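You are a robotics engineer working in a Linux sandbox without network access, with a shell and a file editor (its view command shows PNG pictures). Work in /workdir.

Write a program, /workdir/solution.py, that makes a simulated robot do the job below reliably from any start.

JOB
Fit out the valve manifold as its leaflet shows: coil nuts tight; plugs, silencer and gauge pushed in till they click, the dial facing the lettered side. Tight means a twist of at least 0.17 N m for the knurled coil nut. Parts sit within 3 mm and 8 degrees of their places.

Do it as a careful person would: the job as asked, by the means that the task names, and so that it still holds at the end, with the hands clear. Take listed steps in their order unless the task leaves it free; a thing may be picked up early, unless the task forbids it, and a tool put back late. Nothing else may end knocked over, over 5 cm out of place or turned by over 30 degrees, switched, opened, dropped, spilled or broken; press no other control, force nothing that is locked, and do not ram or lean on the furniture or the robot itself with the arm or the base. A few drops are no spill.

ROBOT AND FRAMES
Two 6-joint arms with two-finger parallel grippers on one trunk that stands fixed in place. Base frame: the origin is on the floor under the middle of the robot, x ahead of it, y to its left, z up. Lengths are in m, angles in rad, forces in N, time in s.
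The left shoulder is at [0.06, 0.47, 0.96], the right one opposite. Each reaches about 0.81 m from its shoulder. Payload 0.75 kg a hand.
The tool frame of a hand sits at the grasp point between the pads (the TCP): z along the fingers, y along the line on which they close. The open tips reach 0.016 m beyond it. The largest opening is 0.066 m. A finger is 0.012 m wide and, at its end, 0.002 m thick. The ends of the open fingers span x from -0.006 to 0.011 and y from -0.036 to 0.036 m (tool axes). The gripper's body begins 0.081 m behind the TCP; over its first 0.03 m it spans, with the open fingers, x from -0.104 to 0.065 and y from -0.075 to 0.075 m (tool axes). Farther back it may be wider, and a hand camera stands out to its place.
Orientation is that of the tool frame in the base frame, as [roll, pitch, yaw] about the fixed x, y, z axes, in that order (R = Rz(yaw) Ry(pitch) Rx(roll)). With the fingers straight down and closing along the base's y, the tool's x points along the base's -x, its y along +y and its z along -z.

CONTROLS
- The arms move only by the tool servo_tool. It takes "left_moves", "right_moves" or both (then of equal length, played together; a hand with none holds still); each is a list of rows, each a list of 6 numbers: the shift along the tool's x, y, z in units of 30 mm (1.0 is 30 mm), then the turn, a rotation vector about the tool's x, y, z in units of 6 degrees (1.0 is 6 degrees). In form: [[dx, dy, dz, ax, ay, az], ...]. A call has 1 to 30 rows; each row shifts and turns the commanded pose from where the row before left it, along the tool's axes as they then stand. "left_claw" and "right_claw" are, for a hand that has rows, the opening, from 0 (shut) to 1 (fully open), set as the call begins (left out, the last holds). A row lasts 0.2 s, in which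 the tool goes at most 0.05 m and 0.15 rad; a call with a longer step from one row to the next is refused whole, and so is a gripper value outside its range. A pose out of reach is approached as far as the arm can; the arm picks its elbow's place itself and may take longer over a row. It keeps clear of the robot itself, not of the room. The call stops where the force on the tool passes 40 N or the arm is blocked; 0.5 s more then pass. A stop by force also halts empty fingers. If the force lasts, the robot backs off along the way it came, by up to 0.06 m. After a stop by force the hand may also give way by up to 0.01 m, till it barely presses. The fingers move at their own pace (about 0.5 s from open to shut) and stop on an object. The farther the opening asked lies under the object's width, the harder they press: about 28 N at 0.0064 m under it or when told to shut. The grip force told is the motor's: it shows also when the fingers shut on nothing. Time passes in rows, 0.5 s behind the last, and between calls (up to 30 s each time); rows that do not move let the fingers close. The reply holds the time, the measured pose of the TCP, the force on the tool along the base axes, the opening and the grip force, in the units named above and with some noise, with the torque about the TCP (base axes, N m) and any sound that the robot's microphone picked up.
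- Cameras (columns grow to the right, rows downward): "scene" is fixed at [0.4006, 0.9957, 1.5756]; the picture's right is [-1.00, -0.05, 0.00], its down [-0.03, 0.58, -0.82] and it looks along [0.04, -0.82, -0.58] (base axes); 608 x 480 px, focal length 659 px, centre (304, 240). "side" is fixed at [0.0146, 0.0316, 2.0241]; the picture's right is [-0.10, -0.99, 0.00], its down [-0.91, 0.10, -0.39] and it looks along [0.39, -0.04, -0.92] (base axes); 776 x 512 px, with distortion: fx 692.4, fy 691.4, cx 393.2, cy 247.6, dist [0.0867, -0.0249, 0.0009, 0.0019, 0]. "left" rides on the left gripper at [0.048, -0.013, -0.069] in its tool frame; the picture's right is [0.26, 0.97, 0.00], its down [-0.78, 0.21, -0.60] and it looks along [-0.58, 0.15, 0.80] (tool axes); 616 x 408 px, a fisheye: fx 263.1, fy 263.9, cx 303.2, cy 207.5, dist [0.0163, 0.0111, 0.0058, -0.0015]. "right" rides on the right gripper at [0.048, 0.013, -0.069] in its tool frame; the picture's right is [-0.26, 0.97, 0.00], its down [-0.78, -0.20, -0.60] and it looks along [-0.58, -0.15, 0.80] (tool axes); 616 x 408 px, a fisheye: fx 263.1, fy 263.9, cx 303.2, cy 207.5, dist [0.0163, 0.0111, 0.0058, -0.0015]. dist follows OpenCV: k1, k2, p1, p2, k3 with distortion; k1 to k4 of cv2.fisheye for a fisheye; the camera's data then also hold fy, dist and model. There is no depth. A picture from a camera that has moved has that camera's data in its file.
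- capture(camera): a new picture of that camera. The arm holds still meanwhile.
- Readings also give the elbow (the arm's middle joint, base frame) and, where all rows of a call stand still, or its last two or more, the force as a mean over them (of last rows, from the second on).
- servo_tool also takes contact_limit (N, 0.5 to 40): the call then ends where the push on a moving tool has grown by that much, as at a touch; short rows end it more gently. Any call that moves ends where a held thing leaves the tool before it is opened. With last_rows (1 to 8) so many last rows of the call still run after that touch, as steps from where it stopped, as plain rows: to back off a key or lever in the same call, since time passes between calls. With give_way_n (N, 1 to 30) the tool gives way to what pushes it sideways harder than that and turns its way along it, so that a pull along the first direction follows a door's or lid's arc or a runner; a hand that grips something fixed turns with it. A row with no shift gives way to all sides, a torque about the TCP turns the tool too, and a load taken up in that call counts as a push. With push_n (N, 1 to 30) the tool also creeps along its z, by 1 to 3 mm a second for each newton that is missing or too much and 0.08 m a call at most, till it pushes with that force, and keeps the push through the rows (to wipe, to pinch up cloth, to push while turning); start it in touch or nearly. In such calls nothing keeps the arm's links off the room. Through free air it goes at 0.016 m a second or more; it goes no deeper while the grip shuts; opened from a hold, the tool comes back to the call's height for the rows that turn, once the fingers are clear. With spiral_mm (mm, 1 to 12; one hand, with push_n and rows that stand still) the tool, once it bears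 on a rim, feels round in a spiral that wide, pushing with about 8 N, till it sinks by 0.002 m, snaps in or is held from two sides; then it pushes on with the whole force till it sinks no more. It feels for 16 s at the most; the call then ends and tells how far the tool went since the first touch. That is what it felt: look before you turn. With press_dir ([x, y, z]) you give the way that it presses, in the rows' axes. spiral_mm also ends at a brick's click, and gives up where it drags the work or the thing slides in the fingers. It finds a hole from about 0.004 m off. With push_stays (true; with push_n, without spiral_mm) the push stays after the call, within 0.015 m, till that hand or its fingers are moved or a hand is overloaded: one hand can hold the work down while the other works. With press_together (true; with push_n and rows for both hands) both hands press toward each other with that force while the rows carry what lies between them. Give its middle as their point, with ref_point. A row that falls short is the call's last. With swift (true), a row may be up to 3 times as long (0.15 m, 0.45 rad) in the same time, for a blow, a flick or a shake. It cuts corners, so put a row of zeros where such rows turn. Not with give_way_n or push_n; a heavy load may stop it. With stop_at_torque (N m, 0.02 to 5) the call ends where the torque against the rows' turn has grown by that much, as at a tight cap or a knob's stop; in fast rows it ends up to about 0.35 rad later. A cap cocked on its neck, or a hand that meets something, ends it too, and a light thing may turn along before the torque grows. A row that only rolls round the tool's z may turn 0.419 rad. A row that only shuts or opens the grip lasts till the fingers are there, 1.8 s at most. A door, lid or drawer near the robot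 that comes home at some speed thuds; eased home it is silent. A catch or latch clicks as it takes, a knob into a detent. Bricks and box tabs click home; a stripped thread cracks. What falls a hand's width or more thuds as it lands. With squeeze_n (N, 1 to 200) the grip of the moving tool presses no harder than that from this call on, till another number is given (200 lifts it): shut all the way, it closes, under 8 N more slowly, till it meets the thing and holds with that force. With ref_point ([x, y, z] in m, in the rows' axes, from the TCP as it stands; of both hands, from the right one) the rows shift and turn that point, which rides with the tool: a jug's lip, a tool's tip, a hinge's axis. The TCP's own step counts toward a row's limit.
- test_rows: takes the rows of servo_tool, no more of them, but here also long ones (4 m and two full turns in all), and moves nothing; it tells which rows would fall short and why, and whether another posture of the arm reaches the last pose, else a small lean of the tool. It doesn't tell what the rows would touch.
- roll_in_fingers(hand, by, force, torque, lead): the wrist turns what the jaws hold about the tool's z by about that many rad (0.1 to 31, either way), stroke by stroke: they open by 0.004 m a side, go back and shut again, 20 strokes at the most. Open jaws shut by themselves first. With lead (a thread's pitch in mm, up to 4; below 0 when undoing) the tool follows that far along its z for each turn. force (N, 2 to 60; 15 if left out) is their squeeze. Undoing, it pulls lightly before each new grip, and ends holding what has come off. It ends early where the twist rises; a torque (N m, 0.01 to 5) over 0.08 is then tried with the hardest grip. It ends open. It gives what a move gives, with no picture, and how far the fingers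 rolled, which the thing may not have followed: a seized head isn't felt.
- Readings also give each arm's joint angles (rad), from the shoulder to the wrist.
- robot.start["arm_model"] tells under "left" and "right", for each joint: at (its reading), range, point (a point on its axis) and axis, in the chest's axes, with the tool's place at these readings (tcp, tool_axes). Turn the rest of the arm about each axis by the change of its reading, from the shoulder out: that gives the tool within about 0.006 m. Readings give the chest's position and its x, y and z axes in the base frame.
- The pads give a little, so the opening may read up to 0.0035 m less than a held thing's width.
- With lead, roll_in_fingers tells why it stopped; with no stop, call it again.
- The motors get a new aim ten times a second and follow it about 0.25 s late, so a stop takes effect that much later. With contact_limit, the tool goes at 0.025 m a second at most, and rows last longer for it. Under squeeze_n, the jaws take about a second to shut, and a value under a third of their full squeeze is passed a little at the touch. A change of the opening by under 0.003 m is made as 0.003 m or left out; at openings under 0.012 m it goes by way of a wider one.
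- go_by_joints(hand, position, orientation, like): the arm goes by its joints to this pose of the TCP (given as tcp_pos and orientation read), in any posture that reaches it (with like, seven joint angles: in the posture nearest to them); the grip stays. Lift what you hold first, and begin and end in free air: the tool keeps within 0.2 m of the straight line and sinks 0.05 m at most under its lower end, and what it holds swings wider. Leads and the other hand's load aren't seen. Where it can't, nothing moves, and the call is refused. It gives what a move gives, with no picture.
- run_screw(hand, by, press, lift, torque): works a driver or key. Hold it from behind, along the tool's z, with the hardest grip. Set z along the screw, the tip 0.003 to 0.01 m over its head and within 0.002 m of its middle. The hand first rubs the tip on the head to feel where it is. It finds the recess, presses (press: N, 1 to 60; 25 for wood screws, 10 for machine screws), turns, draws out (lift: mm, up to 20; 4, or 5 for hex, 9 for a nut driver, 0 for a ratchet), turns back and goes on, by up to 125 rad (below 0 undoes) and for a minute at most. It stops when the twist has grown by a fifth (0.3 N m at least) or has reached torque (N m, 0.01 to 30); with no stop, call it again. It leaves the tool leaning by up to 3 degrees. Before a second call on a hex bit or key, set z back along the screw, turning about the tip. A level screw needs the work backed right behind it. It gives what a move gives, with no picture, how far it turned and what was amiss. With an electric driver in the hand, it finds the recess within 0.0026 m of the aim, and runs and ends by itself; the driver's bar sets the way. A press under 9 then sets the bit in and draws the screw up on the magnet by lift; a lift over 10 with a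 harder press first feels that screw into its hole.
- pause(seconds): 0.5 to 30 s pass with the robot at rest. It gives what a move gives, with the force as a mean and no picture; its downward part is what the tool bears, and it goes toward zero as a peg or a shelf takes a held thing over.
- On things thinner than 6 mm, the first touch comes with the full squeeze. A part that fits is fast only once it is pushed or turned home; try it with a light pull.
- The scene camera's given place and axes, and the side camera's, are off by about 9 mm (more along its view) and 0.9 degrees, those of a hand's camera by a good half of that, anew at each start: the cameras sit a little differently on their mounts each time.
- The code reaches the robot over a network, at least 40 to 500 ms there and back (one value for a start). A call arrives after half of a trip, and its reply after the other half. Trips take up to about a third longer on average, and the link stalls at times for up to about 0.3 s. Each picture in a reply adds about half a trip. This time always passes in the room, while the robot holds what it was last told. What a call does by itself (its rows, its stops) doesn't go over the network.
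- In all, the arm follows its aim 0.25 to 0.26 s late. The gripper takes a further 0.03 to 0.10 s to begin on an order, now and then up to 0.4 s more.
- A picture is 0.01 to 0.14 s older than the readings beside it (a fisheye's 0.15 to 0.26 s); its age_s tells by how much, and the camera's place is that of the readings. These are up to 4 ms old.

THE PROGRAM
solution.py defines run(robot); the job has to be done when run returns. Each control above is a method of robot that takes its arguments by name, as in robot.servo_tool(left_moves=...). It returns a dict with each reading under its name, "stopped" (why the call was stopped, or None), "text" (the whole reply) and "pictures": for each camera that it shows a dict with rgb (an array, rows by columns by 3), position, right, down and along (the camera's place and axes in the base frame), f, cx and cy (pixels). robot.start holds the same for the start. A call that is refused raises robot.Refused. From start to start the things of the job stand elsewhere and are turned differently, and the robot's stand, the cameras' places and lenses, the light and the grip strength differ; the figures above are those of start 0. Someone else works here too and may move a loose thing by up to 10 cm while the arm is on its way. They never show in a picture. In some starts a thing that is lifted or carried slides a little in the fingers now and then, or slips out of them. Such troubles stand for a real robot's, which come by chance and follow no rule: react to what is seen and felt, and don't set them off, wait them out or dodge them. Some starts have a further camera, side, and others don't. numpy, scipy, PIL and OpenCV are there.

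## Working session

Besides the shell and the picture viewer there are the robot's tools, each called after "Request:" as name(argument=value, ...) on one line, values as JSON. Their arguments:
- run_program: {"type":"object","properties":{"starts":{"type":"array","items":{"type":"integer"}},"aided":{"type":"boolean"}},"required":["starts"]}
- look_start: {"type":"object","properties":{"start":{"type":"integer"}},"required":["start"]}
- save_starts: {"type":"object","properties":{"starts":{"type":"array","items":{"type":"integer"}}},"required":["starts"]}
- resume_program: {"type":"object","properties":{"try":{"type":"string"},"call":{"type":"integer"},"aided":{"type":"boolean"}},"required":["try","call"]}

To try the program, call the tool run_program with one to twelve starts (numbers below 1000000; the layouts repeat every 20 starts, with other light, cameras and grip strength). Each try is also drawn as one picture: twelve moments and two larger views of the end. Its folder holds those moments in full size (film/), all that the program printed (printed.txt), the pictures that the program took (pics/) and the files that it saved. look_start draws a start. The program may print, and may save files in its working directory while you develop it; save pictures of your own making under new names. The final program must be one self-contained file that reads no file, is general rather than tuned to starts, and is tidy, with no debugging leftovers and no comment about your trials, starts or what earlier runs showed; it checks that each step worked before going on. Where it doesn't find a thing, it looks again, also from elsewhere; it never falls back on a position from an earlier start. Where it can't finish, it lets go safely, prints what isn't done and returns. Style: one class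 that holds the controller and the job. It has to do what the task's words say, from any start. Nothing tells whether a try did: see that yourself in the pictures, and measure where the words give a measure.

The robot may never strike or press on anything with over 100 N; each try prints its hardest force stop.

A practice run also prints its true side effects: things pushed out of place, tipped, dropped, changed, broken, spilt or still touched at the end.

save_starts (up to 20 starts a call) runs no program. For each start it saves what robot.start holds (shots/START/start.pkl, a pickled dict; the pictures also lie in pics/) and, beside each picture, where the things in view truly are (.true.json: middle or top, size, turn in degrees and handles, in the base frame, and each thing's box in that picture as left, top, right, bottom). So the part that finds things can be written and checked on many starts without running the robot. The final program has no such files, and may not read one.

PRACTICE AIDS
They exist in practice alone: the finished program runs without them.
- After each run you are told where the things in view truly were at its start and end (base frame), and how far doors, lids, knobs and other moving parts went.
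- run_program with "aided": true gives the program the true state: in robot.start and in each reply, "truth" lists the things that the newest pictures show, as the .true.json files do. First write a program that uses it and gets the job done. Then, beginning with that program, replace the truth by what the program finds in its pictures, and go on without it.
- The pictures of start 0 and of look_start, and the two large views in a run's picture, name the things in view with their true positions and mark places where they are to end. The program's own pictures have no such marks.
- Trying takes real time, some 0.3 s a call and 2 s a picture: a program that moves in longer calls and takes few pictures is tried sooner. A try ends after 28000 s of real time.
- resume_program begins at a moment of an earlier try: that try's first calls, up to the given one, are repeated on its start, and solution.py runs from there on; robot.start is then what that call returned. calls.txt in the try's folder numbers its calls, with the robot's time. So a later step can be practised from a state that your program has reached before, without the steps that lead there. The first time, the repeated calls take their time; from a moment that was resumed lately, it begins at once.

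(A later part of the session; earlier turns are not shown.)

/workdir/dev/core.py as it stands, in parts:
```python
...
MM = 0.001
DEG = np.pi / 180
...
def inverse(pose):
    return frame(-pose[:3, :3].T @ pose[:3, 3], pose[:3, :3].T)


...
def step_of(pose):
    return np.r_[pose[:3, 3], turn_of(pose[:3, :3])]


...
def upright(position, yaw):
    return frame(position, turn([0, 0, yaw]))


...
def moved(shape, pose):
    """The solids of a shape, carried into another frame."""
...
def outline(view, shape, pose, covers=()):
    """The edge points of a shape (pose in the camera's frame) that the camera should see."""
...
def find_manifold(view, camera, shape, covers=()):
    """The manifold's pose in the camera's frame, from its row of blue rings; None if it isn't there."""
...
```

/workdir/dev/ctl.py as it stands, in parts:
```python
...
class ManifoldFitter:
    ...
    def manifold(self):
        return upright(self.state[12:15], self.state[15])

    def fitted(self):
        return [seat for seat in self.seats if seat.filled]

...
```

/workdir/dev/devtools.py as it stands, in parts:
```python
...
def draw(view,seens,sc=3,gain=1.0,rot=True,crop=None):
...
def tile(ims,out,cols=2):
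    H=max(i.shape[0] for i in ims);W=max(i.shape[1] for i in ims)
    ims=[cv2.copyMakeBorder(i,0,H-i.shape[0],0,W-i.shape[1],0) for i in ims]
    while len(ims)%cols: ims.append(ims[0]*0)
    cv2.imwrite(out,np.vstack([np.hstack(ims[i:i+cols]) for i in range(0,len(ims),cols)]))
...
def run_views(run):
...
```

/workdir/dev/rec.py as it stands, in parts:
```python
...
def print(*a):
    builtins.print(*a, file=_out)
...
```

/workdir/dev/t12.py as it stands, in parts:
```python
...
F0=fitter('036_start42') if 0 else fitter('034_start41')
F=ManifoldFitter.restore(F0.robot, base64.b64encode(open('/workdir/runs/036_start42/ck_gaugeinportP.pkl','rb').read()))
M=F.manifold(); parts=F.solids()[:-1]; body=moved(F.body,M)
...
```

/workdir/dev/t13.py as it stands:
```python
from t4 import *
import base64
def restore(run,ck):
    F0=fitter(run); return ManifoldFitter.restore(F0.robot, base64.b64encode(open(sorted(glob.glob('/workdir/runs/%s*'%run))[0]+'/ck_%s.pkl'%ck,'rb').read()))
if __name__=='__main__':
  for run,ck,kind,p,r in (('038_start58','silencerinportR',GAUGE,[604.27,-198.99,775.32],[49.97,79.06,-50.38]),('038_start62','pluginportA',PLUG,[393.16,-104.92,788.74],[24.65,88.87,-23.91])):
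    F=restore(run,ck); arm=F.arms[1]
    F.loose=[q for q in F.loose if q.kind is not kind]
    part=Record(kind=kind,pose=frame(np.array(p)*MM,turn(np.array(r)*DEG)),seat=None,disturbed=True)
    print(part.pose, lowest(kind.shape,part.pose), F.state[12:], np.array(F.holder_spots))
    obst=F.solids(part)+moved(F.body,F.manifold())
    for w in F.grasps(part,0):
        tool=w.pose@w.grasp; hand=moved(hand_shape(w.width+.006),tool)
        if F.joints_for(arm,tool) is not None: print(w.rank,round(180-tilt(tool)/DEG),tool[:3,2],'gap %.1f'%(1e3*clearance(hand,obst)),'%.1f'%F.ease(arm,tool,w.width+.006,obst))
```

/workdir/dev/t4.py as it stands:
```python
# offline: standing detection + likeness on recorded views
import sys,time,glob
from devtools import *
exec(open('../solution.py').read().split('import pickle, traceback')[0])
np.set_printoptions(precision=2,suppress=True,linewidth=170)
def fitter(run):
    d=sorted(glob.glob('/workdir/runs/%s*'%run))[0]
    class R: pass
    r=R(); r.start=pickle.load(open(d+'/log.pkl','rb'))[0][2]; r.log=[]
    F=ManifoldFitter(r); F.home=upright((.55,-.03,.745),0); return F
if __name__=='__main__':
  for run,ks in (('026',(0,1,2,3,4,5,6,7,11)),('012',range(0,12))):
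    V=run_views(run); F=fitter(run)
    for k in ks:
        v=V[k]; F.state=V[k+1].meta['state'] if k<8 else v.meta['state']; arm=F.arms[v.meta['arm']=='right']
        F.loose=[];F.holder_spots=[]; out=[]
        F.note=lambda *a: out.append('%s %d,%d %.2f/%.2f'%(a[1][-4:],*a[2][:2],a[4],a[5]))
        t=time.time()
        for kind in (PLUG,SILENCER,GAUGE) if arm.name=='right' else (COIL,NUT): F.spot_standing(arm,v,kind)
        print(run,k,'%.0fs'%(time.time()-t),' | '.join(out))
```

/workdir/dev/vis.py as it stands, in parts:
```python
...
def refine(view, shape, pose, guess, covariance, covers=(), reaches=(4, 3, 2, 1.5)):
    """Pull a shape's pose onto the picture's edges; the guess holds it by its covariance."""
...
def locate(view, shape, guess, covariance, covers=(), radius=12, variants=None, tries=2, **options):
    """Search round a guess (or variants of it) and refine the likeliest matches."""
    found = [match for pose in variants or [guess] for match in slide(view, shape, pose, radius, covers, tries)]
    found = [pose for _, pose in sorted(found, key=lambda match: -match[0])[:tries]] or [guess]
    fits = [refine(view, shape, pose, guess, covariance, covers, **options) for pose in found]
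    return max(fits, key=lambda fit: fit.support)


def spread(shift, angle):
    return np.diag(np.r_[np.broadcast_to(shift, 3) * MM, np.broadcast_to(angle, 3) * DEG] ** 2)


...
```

View /tmp/a.jpg

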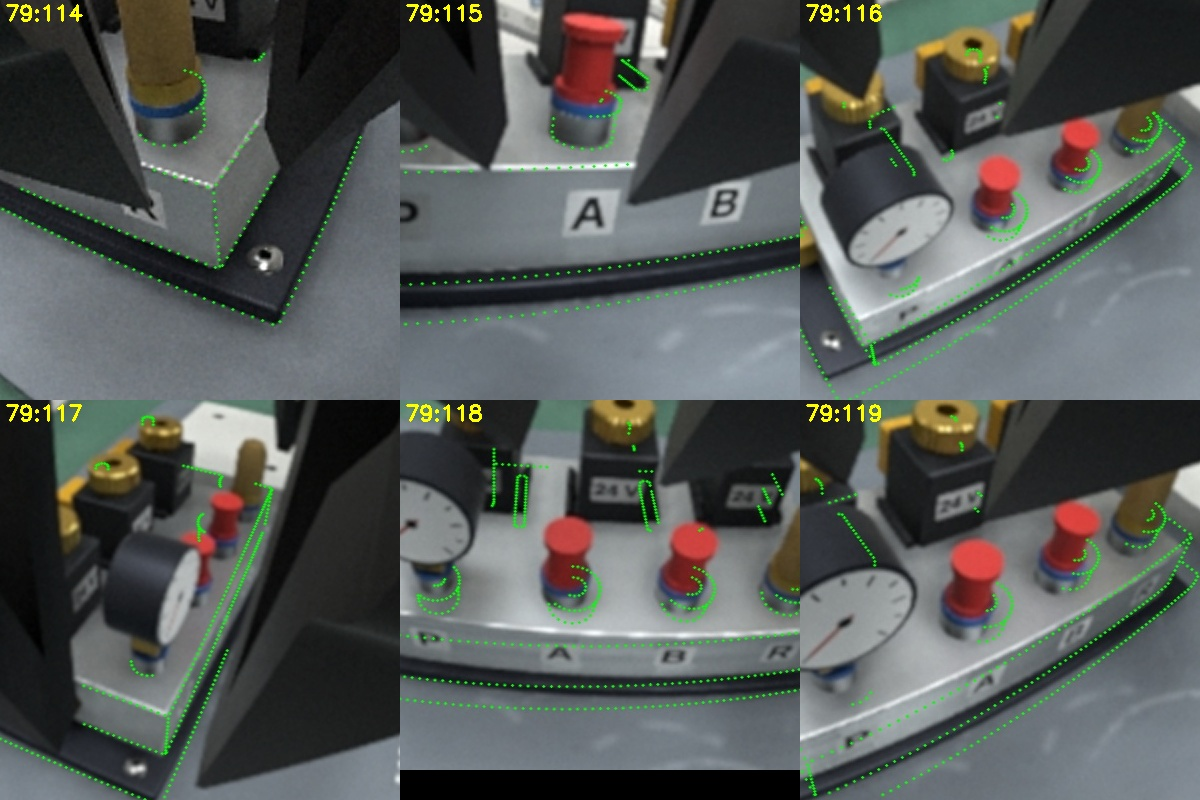

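```bash
cd /workdir/dev; sed -n 95,279p geo.py
```

```text
    return view


def project(view, points):
    """Pixels of points that are given in the camera's frame."""
    x, y, z = np.moveaxis(np.asarray(points, float), -1, 0)
    k = view.dist
    if view.model == "fisheye":
        radius = np.maximum(np.hypot(x, y), 1e-12)
        angle = np.arctan2(radius, z)
        a2 = angle ** 2
        scale = angle * (1 + a2 * (k[0] + a2 * (k[1] + a2 * (k[2] + a2 * k[3])))) / radius
        u, v = x * scale, y * scale
    else:
        x, y = x / np.maximum(z, 1e-3), y / np.maximum(z, 1e-3)
        r2 = np.minimum(x * x + y * y, 1.5)
        scale = 1 + r2 * (k[0] + r2 * (k[1] + r2 * k[4]))
        u = x * scale + 2 * k[2] * x * y + k[3] * (r2 + 2 * x * x)
        v = y * scale + k[2] * (r2 + 2 * y * y) + 2 * k[3] * x * y
    return np.stack([u, v], -1) * view.focal + view.centre


def rays(view, pixels):
    """Unit rays, in the camera's frame, through pixels."""
    aim = (np.asarray(pixels, float) - view.centre) / view.focal
    flat = aim.copy()
    for _ in range(8):
        if view.model == "fisheye":
            angle = np.maximum(np.linalg.norm(flat, axis=-1, keepdims=True), 1e-9)
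            ray = np.concatenate([flat * np.sin(angle) / angle, np.cos(angle)], -1)
        else:
            ray = np.concatenate([flat, np.ones_like(flat[..., :1])], -1)
        flat += aim - (project(view, ray) - view.centre) / view.focal
    return unit(ray)


def in_picture(view, pixels, margin=4):
    inside = np.all((pixels > margin) & (pixels < view.size - 1 - margin), axis=-1)
    if view.model == "fisheye":
        inside &= np.linalg.norm(pixels - view.centre, axis=-1) < 1.1 * view.focal[0] - margin
    return inside


# ---------------------------------------------------------------- shapes

LIGHT, DARK, BLUE, RED, BRASS, ANY, UNSEEN = range(7)


def solid(foot, head, tint, round_sides=False, creases=ANY, spacing=2.0):
    """A convex solid between two outlines (mm), with points along its edges."""
    foot, head = np.asarray(foot, float) * MM, np.asarray(head, float) * MM
    middle = (foot.mean(0) + head.mean(0)) / 2
    following = np.roll(np.arange(len(foot)), -1)
    normals = unit(np.vstack([np.cross(foot[following] - foot + head[following] - head, head - foot),
                              [np.cross(cap[1] - cap[0], cap[2] - cap[1]) for cap in (foot, head)]]))
    anchors = np.vstack([foot, foot[:1], head[:1]])
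    normals *= np.sign(np.sum(normals * (anchors - middle), 1))[:, None]
    rows = []
    for i, j in enumerate(following):
        for a, b, other, smooth in ((foot[i], foot[j], -2, False), (head[i], head[j], -1, False),
                                    (foot[j], head[j], j, round_sides)):
            count = int(np.linalg.norm(b - a) / (spacing * MM) + 0.47)
            if other < 0 and round_sides:
                count = max(count, 1)
            for share in (np.arange(count) + 0.5) / max(count, 1):
                rows.append(np.r_[a + share * (b - a), unit(b - a), normals[i], normals[other],
                                  tint, UNSEEN if smooth else creases])
    planes = np.c_[normals, np.sum(normals * anchors, 1)]
    return Record(edges=np.array(rows).reshape(-1, 14), planes=planes, middle=middle, tint=tint,
                  radius=np.linalg.norm(np.vstack([foot, head]) - middle, axis=1).max())


def box(x, y, z, tint, **options):
    corners = [(x[0], y[0]), (x[1], y[0]), (x[1], y[1]), (x[0], y[1])]
    return solid([c + (z[0],) for c in corners], [c + (z[1],) for c in corners], tint, **options)


def drum(x, y, z, radius, tint, sides=32, lying=False, **options):
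    """A cylinder or cone along z; lying, it runs along x, and x is then its height."""
    angles = (np.arange(sides) + 0.5) * 2 * np.pi / sides
    rims = [np.c_[x + r * np.cos(angles), y + r * np.sin(angles), np.full(sides, level)]
            for r, level in zip(np.broadcast_to(radius, 2), z)]
    return solid(*[rim[:, ::-1] if lying else rim for rim in rims], tint, round_sides=sides > 8, **options)


def disc(x, y, z, radius, tint, **options):
    return drum(x, y, (z, z + 0.02), radius, tint, creases=UNSEEN, **options)


def moved(shape, pose):
    """The solids of a shape, carried into another frame."""
    axes, result = pose[:3, :3], []
    for part in shape:
        edges = part.edges.copy()
        edges[:, :12] = (edges[:, :12].reshape(-1, 3) @ axes.T).reshape(-1, 12)
        edges[:, :3] += pose[:3, 3]
        normals = part.planes[:, :3] @ axes.T
        result.append(Record(edges=edges, planes=np.c_[normals, part.planes[:, 3] + normals @ pose[:3, 3]],
                             middle=apply(pose, part.middle), radius=part.radius, tint=part.tint))
    return result


def entry(part, eye, sights, margin=0.0):
    """At what multiple of each sight from the eye it enters a solid, grown by a margin; infinite if it misses."""
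    rate = sights @ part.planes[:, :3].T
    share = (part.planes[:, 3] + margin - part.planes[:, :3] @ eye) / np.where(rate == 0, 1e-12, rate)
    enter = np.where(rate < 0, share, 0).max(1, initial=0)
    return np.where(enter < np.where(rate >= 0, share, np.inf).min(1, initial=np.inf), enter, np.inf)


def depths(shape, eye, sights, margin):
    """At what multiple of each sight from the eye it first enters one of the solids."""
    result, directions = np.full(len(sights), np.inf), unit(sights)
    for part in shape:
        offset = part.middle - eye
        near = np.flatnonzero(offset @ offset - (directions @ offset) ** 2 < (part.radius + 2 * abs(margin)) ** 2)
        result[near] = np.minimum(result[near], entry(part, eye, sights[near], margin))
    return result


def hidden(shape, eye, points, margin=-0.05 * MM):
    """Which points the solids, grown by a margin, hide from the eye."""
    return depths(shape, eye, points - eye, margin) < 1


def clearance(shape, others, most=10 * MM):
    """About how far two groups of solids stay apart, up to the most that matters."""
    gap = most
    for one in shape:
        for other in others:
            if np.linalg.norm(one.middle - other.middle) - one.radius - other.radius < gap:
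                gap = min(gap, *[(a.edges[::2, :3] @ b.planes[:, :3].T - b.planes[:, 3]).max(1).min()
                                 for a, b in ((one, other), (other, one))])
    return gap


def outline(view, shape, pose, covers=()):
    """The edge points of a shape (pose in the camera's frame) that the camera should see."""
    eye = inverse(pose)[:3, 3]
    edges = np.vstack([part.edges for part in shape])
    first = np.sum(edges[:, 6:9] * (eye - edges[:, :3]), 1) > 0
    second = np.sum(edges[:, 9:12] * (eye - edges[:, :3]), 1) > 0
    tints = np.where(first & second, edges[:, 13], edges[:, 12]).astype(int)
    keep = np.flatnonzero((first | second) & (tints != UNSEEN))
    keep = keep[in_picture(view, project(view, apply(pose, edges[keep, :3])))]
    keep = keep[~hidden(shape, eye, edges[keep, :3])]
    keep = keep[~hidden(covers, np.zeros(3), apply(pose, edges[keep, :3]), 1.0 * MM)]
    edges, tints = edges[keep], tints[keep]
    points = edges[:, :3]
    pixels = project(view, apply(pose, points))
    along = unit(project(view, apply(pose, points + 0.1 * MM * edges[:, 3:6])) - pixels)
    outward = project(view, apply(pose, points + 0.1 * MM * (edges[:, 6:9] + edges[:, 9:12]))) - pixels
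    normals = along[:, ::-1] * [1, -1]
    normals *= np.where(np.sum(normals * outward, 1) < 0, -1, 1)[:, None]
    distinct = np.ones(len(points), bool)
    for tint in (RED, BRASS):
        own = np.flatnonzero(tints == tint)
        if len(own):
            beyond = eye + 2 * rays(view, pixels[own] + 1.5 * normals[own]) @ pose[:3, :3]
            distinct[own] = ~hidden([part for part in shape if part.tint == tint], eye, beyond)
    return Record(points=points[distinct], pixels=pixels[distinct], normals=normals[distinct], tints=tints[distinct])


def edge_strength(view, seen, offsets):
    """How well the picture shows each expected edge, at offsets along its normal."""
    spots = seen.pixels[:, None] + seen.normals[:, None] * np.r_[offsets - 0.75, offsets + 0.75][:, None]
    layers = np.broadcast_to(seen.tints[:, None], spots.shape[:2])
    values = map_coordinates(view.channels, [layers, spots[..., 1], spots[..., 0]], order=1, mode="nearest")
    drop = values[:, :len(offsets)] - values[:, len(offsets):]
    drop = np.where(layers[:, :1] == ANY, np.abs(drop), drop)
    return drop / map_coordinates(view.contrast, seen.pixels.T[::-1], order=1, mode="nearest")[:, None]


def match_edges(view, seen, reach):
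    """For each expected edge point: how far off the picture's edge lies, and how clear it is."""
    offsets = np.arange(-reach - 0.5, reach + 0.51, 0.5)
    strength = edge_strength(view, seen, offsets)
    inner = strength[:, 1:-1]
    peaks = (inner >= strength[:, :-2]) & (inner > strength[:, 2:]) & (inner > 0.7)
    merit = np.where(peaks, np.sqrt(np.abs(inner)) * np.exp(-0.5 * (offsets[1:-1] / reach) ** 2), 0)
    best = merit.argmax(1) + 1
    index = np.arange(len(best))
    before, top, after = (strength[index, best + k] for k in (-1, 0, 1))
    fine = 0.25 * (before - after) / np.minimum(before - 2 * top + after, -1e-6)
    return offsets[best] + np.clip(fine, -0.25, 0.25), np.where(merit.max(1) > 0, np.clip(top / 3, 0, 1), 0)
```

```bash
cd /workdir/dev; grep -n "def find_manifold" -B32 -A32 det.py vis.py | cut -d- -f3- | head -90; cat dbg.py; grep -n "def run_views" -A22 devtools.py
```

```text
# ---------------------------------------------------------------- finding things in a whole picture

def blue_spots(view):
    """The middles of the blue patches in a picture, largest first."""
    red, green, blue = cv2.split(cv2.GaussianBlur(view.rgb, (0, 0), 1.0))
    mask = (blue - red > 0.33 * blue + 6) & (blue > 1.05 * green)
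    _, _, stats, _ = cv2.connectedComponentsWithStats(mask.astype(np.uint8))
    stats = sorted((s for s in stats[1:] if s[4] >= 8), key=lambda s: -s[4])[:14]
    return np.array([s[:2] + (s[2:4] - 1) / 2 for s in stats]).reshape(-1, 2)


det.py:14:def find_manifold(view, camera, shape, covers=()):
    """The manifold's pose in the camera's frame, from its row of blue rings; None if it isn't there."""
    spots = blue_spots(view)
    if len(spots) < 3:
        return None
    rings = np.array([(x, y, PORT_TOP) for x, y, _ in PORTS.values()]) * MM
    sights = rays(view, spots) @ camera[:3, :3].T
    below = np.flatnonzero(sights[:, 2] < -0.15)
    guesses = []
    for i, j in permutations(below, 2):
        first, last = sights[i] / -sights[i, 2], sights[j] / -sights[j, 2]
        for a, b in ((0, 3), (0, 2), (1, 3)):
            height = (rings[a, 1] - rings[b, 1]) / np.linalg.norm(first - last)
            pose = upright((0, 0, 0), np.arctan2(*(first - last)[1::-1]) - np.pi / 2)
            pose[:3, 3] = camera[:3, 3] + height * first - apply(pose, rings[a])
            pose = inverse(camera) @ pose
            expected = project(view, apply(pose, rings))
            misses = np.linalg.norm(expected[:, None] - spots, axis=2).min(1) / np.linalg.norm(spots[i] - spots[j])
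            if np.sum(misses < 0.06) >= 3 and 0.04 < height < 1.6:
                guesses.append((np.minimum(misses, 0.06).sum(), pose))
    best = None
    for _, pose in sorted(guesses, key=lambda guess: guess[0])[:4]:
        pivot = frame(rings.mean(0))
        leans = [pose @ pivot @ frame(axes=turn([0, a * DEG, 0])) @ inverse(pivot) for a in (-6, -3, 0, 3, 6)]
        fit = locate(view, shape, pose, spread(15, 5), covers, radius=6, variants=leans)
        fit = refine(view, shape, fit.pose, pose, spread(15, 5), covers)
        if best is None or fit.support > best.support:
            best = fit
        if best.support > 0.75:
            break
    return best if best is not None and best.support > 0.55 else None



    # DEBUG
    def note(self, *a):
        print(*[np.round(x, 2) if isinstance(x, (np.ndarray, float)) else x for x in a])

    def note_call(self, control, arguments, reply):
        assert reply['time'] < 4200, 'TIME CAP'
        extra = {k: v for k, v in arguments.items() if not k.endswith('_moves') and k not in ('hand', 'press_dir')}
        extra = ' '.join('%s=%.2f' % (k.split('_')[-1] if 'claw' in k else k, v) for k, v in extra.items())
        for arm in self.arms:
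            if arm.name + '_moves' in arguments or arguments.get('hand') == arm.name:
                self.note(' #%d[%.0f]' % (len(self.robot.log) - 1, reply['time']), arm.name[0], control[:5], len(arguments.get(arm.name + '_moves', [])), extra or '', 'p', np.round(self.pose(arm)[:3, 3] * 1000, 1),
                      'F', np.round(arm.force).astype(int), 'w %.1f' % (arm.opening * 1000), 'g %.0f' % reply[arm.name + '_gripper_force'], 'Tz %.2f' % reply[arm.name + '_wrist_torque'][2], (reply['stopped'] or '')[:90],
                      *['%s: %s' % (k, reply[k]) for k in reply if not k.startswith(('left', 'right', 'chest', 'stop', 'text', 'time', 'pictures'))])

    def note_fit(self, name, view, shape, pose, covers, fit):
        self.nfit = getattr(self, 'nfit', 0) + 1
        W = view.pose @ pose
        self.note('fit%03d' % self.nfit, name, 'sup', fit.support, getattr(fit, 'like', ''), fit.count, W[:3, 3] * 1000, turn_of(W[:3, :3]) / DEG)
        s = outline(view, shape, pose, covers)
        im = cv2.resize(np.clip(view.rgb[..., ::-1] * 1.3, 0, 255).astype(np.uint8), None, fx=2, fy=2, interpolation=cv2.INTER_CUBIC)
        for p in s.pixels:
            cv2.circle(im, (int((2 * p[0] + .5) * 16), int((2 * p[1] + .5) * 16)), 14, (0, 255, 0), -1, cv2.LINE_AA, 4)
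        cv2.imwrite('fit%03d.jpg' % self.nfit, cv2.rotate(im, cv2.ROTATE_180) if view.model == 'fisheye' else im)

    def checkpoint(self, name):
        import pickle
        d = {k: v for k, v in self.__dict__.items() if k not in ('robot', 'body') and not callable(v)}
        class P(pickle.Pickler):
            def persistent_id(s, o):
                return o.name if isinstance(o, Record) and hasattr(o, 'shape') and hasattr(o, 'name') else None
        P(open('ck_%s.pkl' % name, 'wb')).dump(d)
        print('CHECKPOINT', name, 'call', len(self.robot.log) - 1, 'clock', round(time.time() % 10000))

    @classmethod
    def restore(cls, robot, blob):
        import pickle, base64, io
        class U(pickle.Unpickler):
            def persistent_load(s, n):
                return {k.name: k for k in (COIL, NUT, PLUG, SILENCER, GAUGE)}[n]
        self = cls.__new__(cls)
        self.__dict__.update(U(io.BytesIO(base64.b64decode(blob))).load())
        self.robot, self.body = robot, manifold_shape()
        return self

    def note_view(self, arm, view):
        import pickle
        pickle.dump(dict(i=len(self.robot.log) - 1, arm=arm.name, pose=view.pose, mount=arm.mount, opening=arm.opening, state=self.state.copy(),
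                         held=arm.held and (arm.held.kind.name, arm.held.pose)), open('views.pkl', 'ab'))
53:def run_views(run):
54-    import glob
55-    d=sorted(glob.glob('/workdir/runs/%s*'%run))[0]
56-    log=pickle.load(open(d+'/log.pkl','rb')); f=open(d+'/views.pkl','rb'); out=[]
57-    while True:
58-        try: m=pickle.load(f)
59-        except EOFError: return out
60-        v=make_view(log[m['i']][2]['pictures'][m['arm']]); v.pose=m['pose']; v.meta=m
61-        v.covers=moved(finger_shape(m['opening']),m['mount']); out.append(v)
62-def run_fits(run):
63-    """fit number -> (name, world pose, view)"""
64-    import glob,re
65-    d=sorted(glob.glob('/workdir/runs/%s*'%run))[0]; V=run_views(run); out={}; call=0
66-    for l in open(d+'/dbg.txt'):
67-        m=re.match(r' #(\d+)\[',l)
68-        if m: call=int(m.group(1))
69-        m=re.match(r'fit(\d+) (.*) sup (\S+) .*\[(.*)\] \[(.*)\]',l)
70-        if m:
71-            v=[v for v in V if v.meta['i']>call][0]
72-            out[int(m.group(1))]=(m.group(2),frame(np.array(m.group(4).split(),float)*MM,turn(np.array(m.group(5).split(),float)*DEG)),v)
73-    return out
```

```bash
cd /workdir/dev; cat > t25.py <<'E'
from t13 import *
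import sys,time
run='045_start79'
V=[v for v in run_views(run) if 450<v.meta['i']<465]
F=restore(run,'gaugeinportP')
mounted=[s for seat in F.fitted() for s in moved(seat.kind.shape,seat.pose)]
ims=[]
for v in V:
    F.state=v.meta['state']; guess=inverse(v.pose)@F.manifold()
    t=time.time()
    f=find_manifold(v,v.pose,F.body,v.covers)
    print(v.meta['i'],'find',f and (f.support,step_of(inverse(guess)@f.pose)/np.repeat([MM,DEG],3)),'%.1fs'%(time.time()-t)); t=time.time()
    f=find_manifold(v,v.pose,F.body+mounted,v.covers)
    print('   find mounted',f and (f.support,step_of(inverse(guess)@f.pose)/np.repeat([MM,DEG],3)),'%.1fs'%(time.time()-t)); t=time.time()
    variants=[guess@upright((x*MM,0,0),yaw*DEG) for x in (-12,0,12) for yaw in (-8,-4,0,4,8)]
    f=locate(v,F.body+mounted,guess,spread(15,4),v.covers,radius=40,variants=variants,tries=3)
    print('   wide',f.support,step_of(inverse(guess)@f.pose)/np.repeat([MM,DEG],3),'%.1fs'%(time.time()-t))
    cov=v.covers+moved(mounted,f.pose)
    g=refine(v,F.body,f.pose,f.pose,spread(8,2),cov)
    print('   then',g.support,g.count,step_of(inverse(guess)@g.pose)/np.repeat([MM,DEG],3))
    ims.append(draw(v,[outline(v,F.body,g.pose,cov)],sc=1,gain=1.3))
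tile(ims,'/tmp/a.jpg',3)
E
python3 t25.py
```

```text
455 find None 0.0s
   find mounted None 0.0s
   wide 0.7465326189994812 [ 3.37 -9.77  0.11  0.07 -0.15 -5.43] 2.4s
   then 0.7932858467102051 332 [ 3.67 -9.74  0.36 -0.11 -0.66 -5.58]
457 find None 0.0s
   find mounted None 0.0s
   wide 0.8424530625343323 [  1.76 -10.     0.78   0.05  -0.08  -5.26] 2.0s
   then 0.8233852386474609 523 [ 2.45 -9.91  1.05  0.24 -1.57 -5.22]
459 find None 0.0s
   find mounted None 0.0s
   wide 0.7494660019874573 [  1.89 -11.01   0.63  -0.01  -0.16  -5.29] 2.5s
   then 0.7184973359107971 296 [  1.98 -11.73   0.34  -0.72  -0.82  -5.41]
461 find None 0.0s
   find mounted None 0.0s
   wide 0.852001965045929 [ 2.51 -9.7   0.25  0.14 -0.21 -5.44] 2.4s
   then 0.9034785032272339 510 [ 3.29 -9.76  0.1   0.18 -1.33 -5.45]
463 find None 1.2s
   find mounted (0.8305973410606384, array([  2.54, -10.22,   0.98,   0.16,  -0.14,  -5.23])) 2.1s
   wide 0.8323646783828735 [  2.54 -10.22   0.97   0.16  -0.14  -5.22] 1.8s
   then 0.8270736336708069 496 [  3.07 -10.32   1.22   0.03  -1.23  -5.31]
```

```bash
cd /workdir/dev; grep -n "self.solids" *.py | grep -v "_c1\|^t[0-9]"; grep -H "manifold sup" ../runs/04[015]_start*/dbg.txt | awk '$4<0.65' | sed 's/.*runs.//' | cut -c1-120; grep -H "manifold sup" ../runs/04[015]_start*/dbg.txt | wc -l
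```

```text
ctl.py:210:        return self.solids(without) + moved(self.body, self.manifold())
ctl.py:218:        covers = view.covers + moved(self.solids(), inverse(view.pose))
final_solution.py:1026:        return self.solids(without) + moved(self.body, self.manifold())
final_solution.py:1034:        covers = view.covers + moved(self.solids(), inverse(view.pose))
040_start1/dbg.txt:fit034 manifold sup 0.61  579 [406.03 104.31 745.13] [ 0.09 -0.06 -2.35]
040_start1/dbg.txt:fit078 manifold sup 0.53  521 [427.51 -64.13 745.47] [-0.18 -0.88  1.46]
040_start1/dbg.txt:fit103 manifold sup 0.43  443 [403.64 101.88 747.42] [ 0.02 -2.49  0.63]
040_start1/dbg.txt:fit119 manifold sup 0.38  444 [425.57 -58.66 741.06] [-0.79  0.38  0.97]
040_start1/dbg.txt:fit126 manifold sup 0.0  0 [425.82 -63.42 744.96] [0.   0.   1.69]
040_start1/dbg.txt:fit200 manifold sup 0.0  0 [425.73 -63.69 744.76] [ 0.  -0.   1.4]
040_start16/dbg.txt:fit113 manifold sup 0.42  532 [421.88 -24.57 742.45] [-0.37 -0.09  1.61]
040_start16/dbg.txt:fit164 manifold sup 0.48  380 [406.37 102.98 748.21] [ 0.22 -2.3   1.75]
040_start16/dbg.txt:fit171 manifold sup 0.41  487 [427.02 -67.91 741.94] [ 1.52 -0.56  0.43]
040_start16/dbg.txt:fit178 manifold sup 0.0  0 [425.55 -62.08 745.77] [ 0.   -0.    1.45]
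040_start16/dbg.txt:fit196 manifold sup 0.53  363 [416.43  20.89 748.55] [ 0.6  -0.55 -0.36]
040_start16/dbg.txt:fit209 manifold sup 0.37  480 [426.52 -51.09 739.64] [-0.87  0.08  0.7 ]
040_start16/dbg.txt:fit236 manifold sup 0.0  0 [425.2  -64.18 745.4 ] [-0.  -0.   2.5]
040_start16/dbg.txt:fit248 manifold sup 0.0  2 [425.76 -64.75 745.56] [0.   0.   2.45]
040_start2/dbg.txt:fit030 manifold sup 0.62  685 [407.04 107.32 744.89] [ 0.12  0.11 -0.23]
040_start2/dbg.txt:fit038 manifold sup 0.59  574 [406.74 106.96 745.51] [-0.25 -0.05 -0.34]
040_start2/dbg.txt:fit134 manifold sup 0.0  0 [427.37 -60.59 746.1 ] [-0.    0.    0.49]
040_start2/dbg.txt:fit147 manifold sup 0.61  393 [428.19 -60.82 746.73] [-0.28 -0.74  0.48]
040_start23/dbg.txt:fit043 manifold sup 0.62  521 [404.8 105.8 746.2] [ 0.06 -0.11 -0.92]
040_start23/dbg.txt:fit116 manifold sup 0.0  0 [425.97 -63.82 745.16] [0.   0.   1.41]
040_start23/dbg.txt:fit125 manifold sup 0.0  0 [425.68 -63.88 745.21] [ 0.   -0.    1.36]
040_start23/dbg.txt:fit140 manifold sup 0.63  264 [425.12 -63.92 745.52] [-0.22  0.21  1.28]
040_start23/dbg.txt:fit169 manifold sup 0.0  0 [425.53 -63.72 745.65] [0.   0.   1.24]
040_start23/dbg.txt:fit269 manifold sup 0.64  404 [425.73 -63.37 745.98] [0.22 0.44 1.37]
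040_start27/dbg.txt:fit049 manifold sup 0.6  420 [402.97 106.63 746.12] [-0.35  0.18 -0.07]
040_start27/dbg.txt:fit169 manifold sup 0.0  0 [428.32 -52.7  746.56] [-0.    0.    1.98]
040_start31/dbg.txt:fit047 manifold sup 0.58  498 [406.48 103.36 746.84] [-0.03 -0.02 -1.  ]
040_start40/dbg.txt:fit009 manifold sup 0.64  734 [551.55 -30.8  745.89] [-0.32  0.24  0.34]
040_start40/dbg.txt:fit058 manifold sup 0.61  570 [404.82 105.35 746.86] [ 0.05 -0.3  -0.66]
040_start40/dbg.txt:fit131 manifold sup 0.0  0 [426.89 -59.66 746.58] [0.   0.   1.08]
040_start40/dbg.txt:fit214 manifold sup 0.33  373 [405.85  94.47 750.33] [ 0.64 -1.34  1.04]
040_start58/dbg.txt:fit038 manifold sup 0.58  474 [405.31 105.79 745.75] [ 0.02  0.21 -1.53]
040_start6/dbg.txt:fit022 manifold sup 0.0  0 [406.   105.19 744.98] [ 0.   0.  -1.8]
040_start62/dbg.txt:fit026 manifold sup 0.64  640 [406.86 108.27 743.93] [ 0.05 -0.41 -1.27]
040_start62/dbg.txt:fit034 manifold sup 0.58  481 [406.38 108.05 744.26] [-0.33  0.04 -1.2 ]
040_start9/dbg.txt:fit052 manifold sup 0.63  557 [404.88 104.42 747.61] [-0.08 -0.13 -1.37]
041_start67/dbg.txt:fit036 manifold sup 0.58  458 [405.49 104.52 745.79] [-0.22  0.12 -0.71]
041_start67/dbg.txt:fit135 manifold sup 0.38  326 [430.72 -61.83 744.84] [-0.23 -2.16 -1.54]
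041_start67/dbg.txt:fit137 manifold sup 0.3  505 [424.84 -44.24 750.18] [0.85 1.52 0.16]
041_start67/dbg.txt:fit140 manifold sup 0.37  252 [430.96 -64.58 746.58] [-3.13 -2.16 -0.95]
041_start67/dbg.txt:fit142 manifold sup 0.35  492 [425.89 -44.49 747.31] [-0.7   2.01 -0.1 ]
041_start67/dbg.txt:fit144 manifold sup 0.34  598 [425.46 -43.49 746.2 ] [ 1.45 -0.81  0.64]
041_start67/dbg.txt:fit164 manifold sup 0.32  461 [426.67 -41.82 745.62] [ 0.77 -0.59 -0.09]
041_start67/dbg.txt:fit165 manifold sup 0.3  464 [426.68 -41.66 745.62] [ 0.79 -0.72 -0.07]
041_start67/dbg.txt:fit166 manifold sup 0.37  543 [427.73 -45.58 746.33] [-1.95 -2.72 -0.61]
041_start67/dbg.txt:fit167 manifold sup 0.56  292 [427.25 -44.17 747.1 ] [-0.34 -3.09 -2.09]
041_start67/dbg.txt:fit189 manifold sup 0.0  10 [429.7  -43.94 745.38] [ 0.    0.   -2.99]
041_start68/dbg.txt:fit026 manifold sup 0.64  655 [406.32 107.89 745.42] [ 0.11 -0.54 -0.84]
041_start68/dbg.txt:fit036 manifold sup 0.57  480 [405.85 108.09 746.34] [-0.09 -0.16 -0.77]
041_start69/dbg.txt:fit036 manifold sup 0.64  482 [405.38 105.62 747.53] [-0.1   0.   -0.53]
041_start69/dbg.txt:fit044 manifold sup 0.6  427 [405.51 105.32 747.27] [ 0.1  -0.03 -0.52]
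041_start69/dbg.txt:fit179 manifold sup 0.61  241 [426.25 -54.62 747.71] [-0.06  0.2   0.47]
041_start69/dbg.txt:fit183 manifold sup 0.4  280 [431.59 -62.61 745.95] [-0.37 -3.35 -2.17]
041_start69/dbg.txt:fit185 manifold sup 0.33  465 [421.49 -45.3  747.82] [0.02 1.48 0.36]
041_start69/dbg.txt:fit188 manifold sup 0.27  557 [427.19 -43.39 743.53] [ 0.03 -0.06 -1.24]
041_start69/dbg.txt:fit190 manifold sup 0.33  493 [421.61 -44.59 749.21] [-0.16  1.16  0.22]
041_start69/dbg.txt:fit193 manifold sup 0.26  566 [427.41 -43.77 743.07] [ 0.23 -0.1  -1.04]
041_start69/dbg.txt:fit195 manifold sup 0.33  512 [421.05 -45.03 748.88] [-0.39  0.73 -0.12]
041_start69/dbg.txt:fit198 manifold sup 0.51  292 [428.93 -61.04 746.47] [ 0.08  0.06 -4.1 ]
041_start69/dbg.txt:fit200 manifold sup 0.34  508 [421.29 -44.64 749.03] [0.22 0.85 0.22]
041_start69/dbg.txt:fit203 manifold sup 0.13  386 [427.02 -43.66 747.96] [ 1.46 -0.25 -0.69]
041_start69/dbg.txt:fit205 manifold sup 0.34  503 [421.43 -44.3  748.95] [ 0.36  0.25 -0.06]
041_start69/dbg.txt:fit208 manifold sup 0.28  559 [427.33 -43.37 743.39] [ 0.41 -0.04 -1.04]
041_start69/dbg.txt:fit210 manifold sup 0.31  512 [421.08 -44.62 749.64] [ 0.13  0.37 -0.12]
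041_start69/dbg.txt:fit212 manifold sup 0.33  345 [416.62 -64.54 743.57] [-0.47  2.83 -0.63]
041_start69/dbg.txt:fit213 manifold sup 0.25  638 [424.16 -44.44 740.1 ] [ 0.97 -1.1   1.12]
041_start70/dbg.txt:fit034 manifold sup 0.6  489 [406.26 105.81 744.68] [-0.13 -0.01 -0.62]
041_start70/dbg.txt:fit062 manifold sup 0.42  584 [423.87 -44.09 741.32] [ 0.92 -0.64  0.87]
041_start71/dbg.txt:fit036 manifold sup 0.61  369 [404.89 104.93 748.71] [-0.06  0.15 -1.36]
041_start71/dbg.txt:fit064 manifold sup 0.24  540 [428.26 -65.94 754.37] [ 1.21 -1.   -0.38]
041_start72/dbg.txt:fit036 manifold sup 0.6  481 [407.   106.91 746.39] [-0.04  0.24 -0.21]
041_start73/dbg.txt:fit026 manifold sup 0.61  626 [406.72 106.16 746.49] [-0.2  -0.34 -1.36]
041_start73/dbg.txt:fit034 manifold sup 0.57  475 [406.34 105.93 746.1 ] [-0.15 -0.08 -1.38]
041_start73/dbg.txt:fit066 manifold sup 0.48  542 [427.81 -66.06 745.05] [-0.32 -0.34  0.66]
041_start74/dbg.txt:fit040 manifold sup 0.57  429 [405.82 105.76 746.76] [-0.29  0.15 -1.85]
041_start75/dbg.txt:fit034 manifold sup 0.61  540 [406.28 108.01 746.5 ] [-0.09 -0.04 -0.73]
041_start76/dbg.txt:fit026 manifold sup 0.62  647 [406.24 105.11 748.05] [ 0.06  0.01 -0.6 ]
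041_start76/dbg.txt:fit036 manifold sup 0.58  509 [406.68 104.54 747.48] [-0.17 -0.17 -0.63]
041_start76/dbg.txt:fit095 manifold sup 0.6  576 [407.91 104.11 747.8 ] [-0.46 -0.05 -0.25]
041_start76/dbg.txt:fit183 manifold sup 0.54  220 [424.48 -58.32 747.68] [0.76 0.81 1.35]
041_start76/dbg.txt:fit190 manifold sup 0.6  236 [421.64 -61.17 745.72] [0.24 0.86 2.78]
041_start76/dbg.txt:fit194 manifold sup 0.43  287 [422.38 -61.08 747.98] [ 0.18 -0.19  2.87]
041_start77/dbg.txt:fit026 manifold sup 0.59  620 [405.23 106.34 748.13] [-0.15 -0.6  -1.66]
041_start77/dbg.txt:fit036 manifold sup 0.57  485 [405.16 105.9  747.66] [-0.08 -0.21 -1.44]
045_start79/dbg.txt:fit028 manifold sup 0.63  582 [405.41 104.76 747.27] [-0.01 -0.38 -0.71]
045_start79/dbg.txt:fit038 manifold sup 0.58  417 [404.71 104.9  747.76] [-0.2  -0.19 -0.72]
045_start79/dbg.txt:fit115 manifold sup 0.41  310 [542.57 -33.49 747.27] [-0.84  1.43 -0.22]
045_start79/dbg.txt:fit116 manifold sup 0.24  498 [540.2  -32.24 755.15] [-1.27 -1.59  2.1 ]
045_start79/dbg.txt:fit117 manifold sup 0.36  302 [548.84 -33.23 754.44] [-3.48 -0.49  1.4 ]
045_start79/dbg.txt:fit118 manifold sup 0.27  539 [542.37 -32.8  744.56] [2.1  0.56 2.93]
045_start79/dbg.txt:fit119 manifold sup 0.23  413 [541.54 -34.5  751.86] [-0.05  1.05  2.  ]
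045_start80/dbg.txt:fit034 manifold sup 0.64  516 [405.11 105.1  746.58] [ 0.18 -0.09 -1.24]
045_start82/dbg.txt:fit040 manifold sup 0.62  551 [407.43 103.72 745.01] [-0.19  0.09 -1.96]
045_start83/dbg.txt:fit034 manifold sup 0.61  519 [403.2  105.58 746.77] [-0.04 -0.2  -0.67]
045_start83/dbg.txt:fit074 manifold sup 0.49  500 [428.44 -59.54 745.89] [ 0.02 -0.64  1.12]
045_start84/dbg.txt:fit040 manifold sup 0.57  459 [404.62 105.73 747.6 ] [-0.15  0.08 -0.58]
045_start86/dbg.txt:fit028 manifold sup 0.63  658 [405.85 106.01 744.16] [ 0.04  0.04 -1.52]
045_start86/dbg.txt:fit036 manifold sup 0.58  521 [406.03 106.22 744.16] [-0.02  0.08 -1.65]
045_start87/dbg.txt:fit042 manifold sup 0.63  481 [406.7  103.33 745.65] [-0.18 -0.07 -1.76]
045_start87/dbg.txt:fit113 manifold sup 0.47  299 [547.51 -32.15 743.55] [-0.51  3.05  2.13]
045_start88/dbg.txt:fit036 manifold sup 0.61  536 [405.64 106.56 746.63] [-0.02  0.08 -1.06]
045_start89/dbg.txt:fit036 manifold sup 0.58  535 [405.75 107.72 749.05] [ 0.1  -0.18 -0.49]
045_start90/dbg.txt:fit036 manifold sup 0.63  500 [406.3  104.61 744.64] [-0.13  0.12 -1.37]
2390
```

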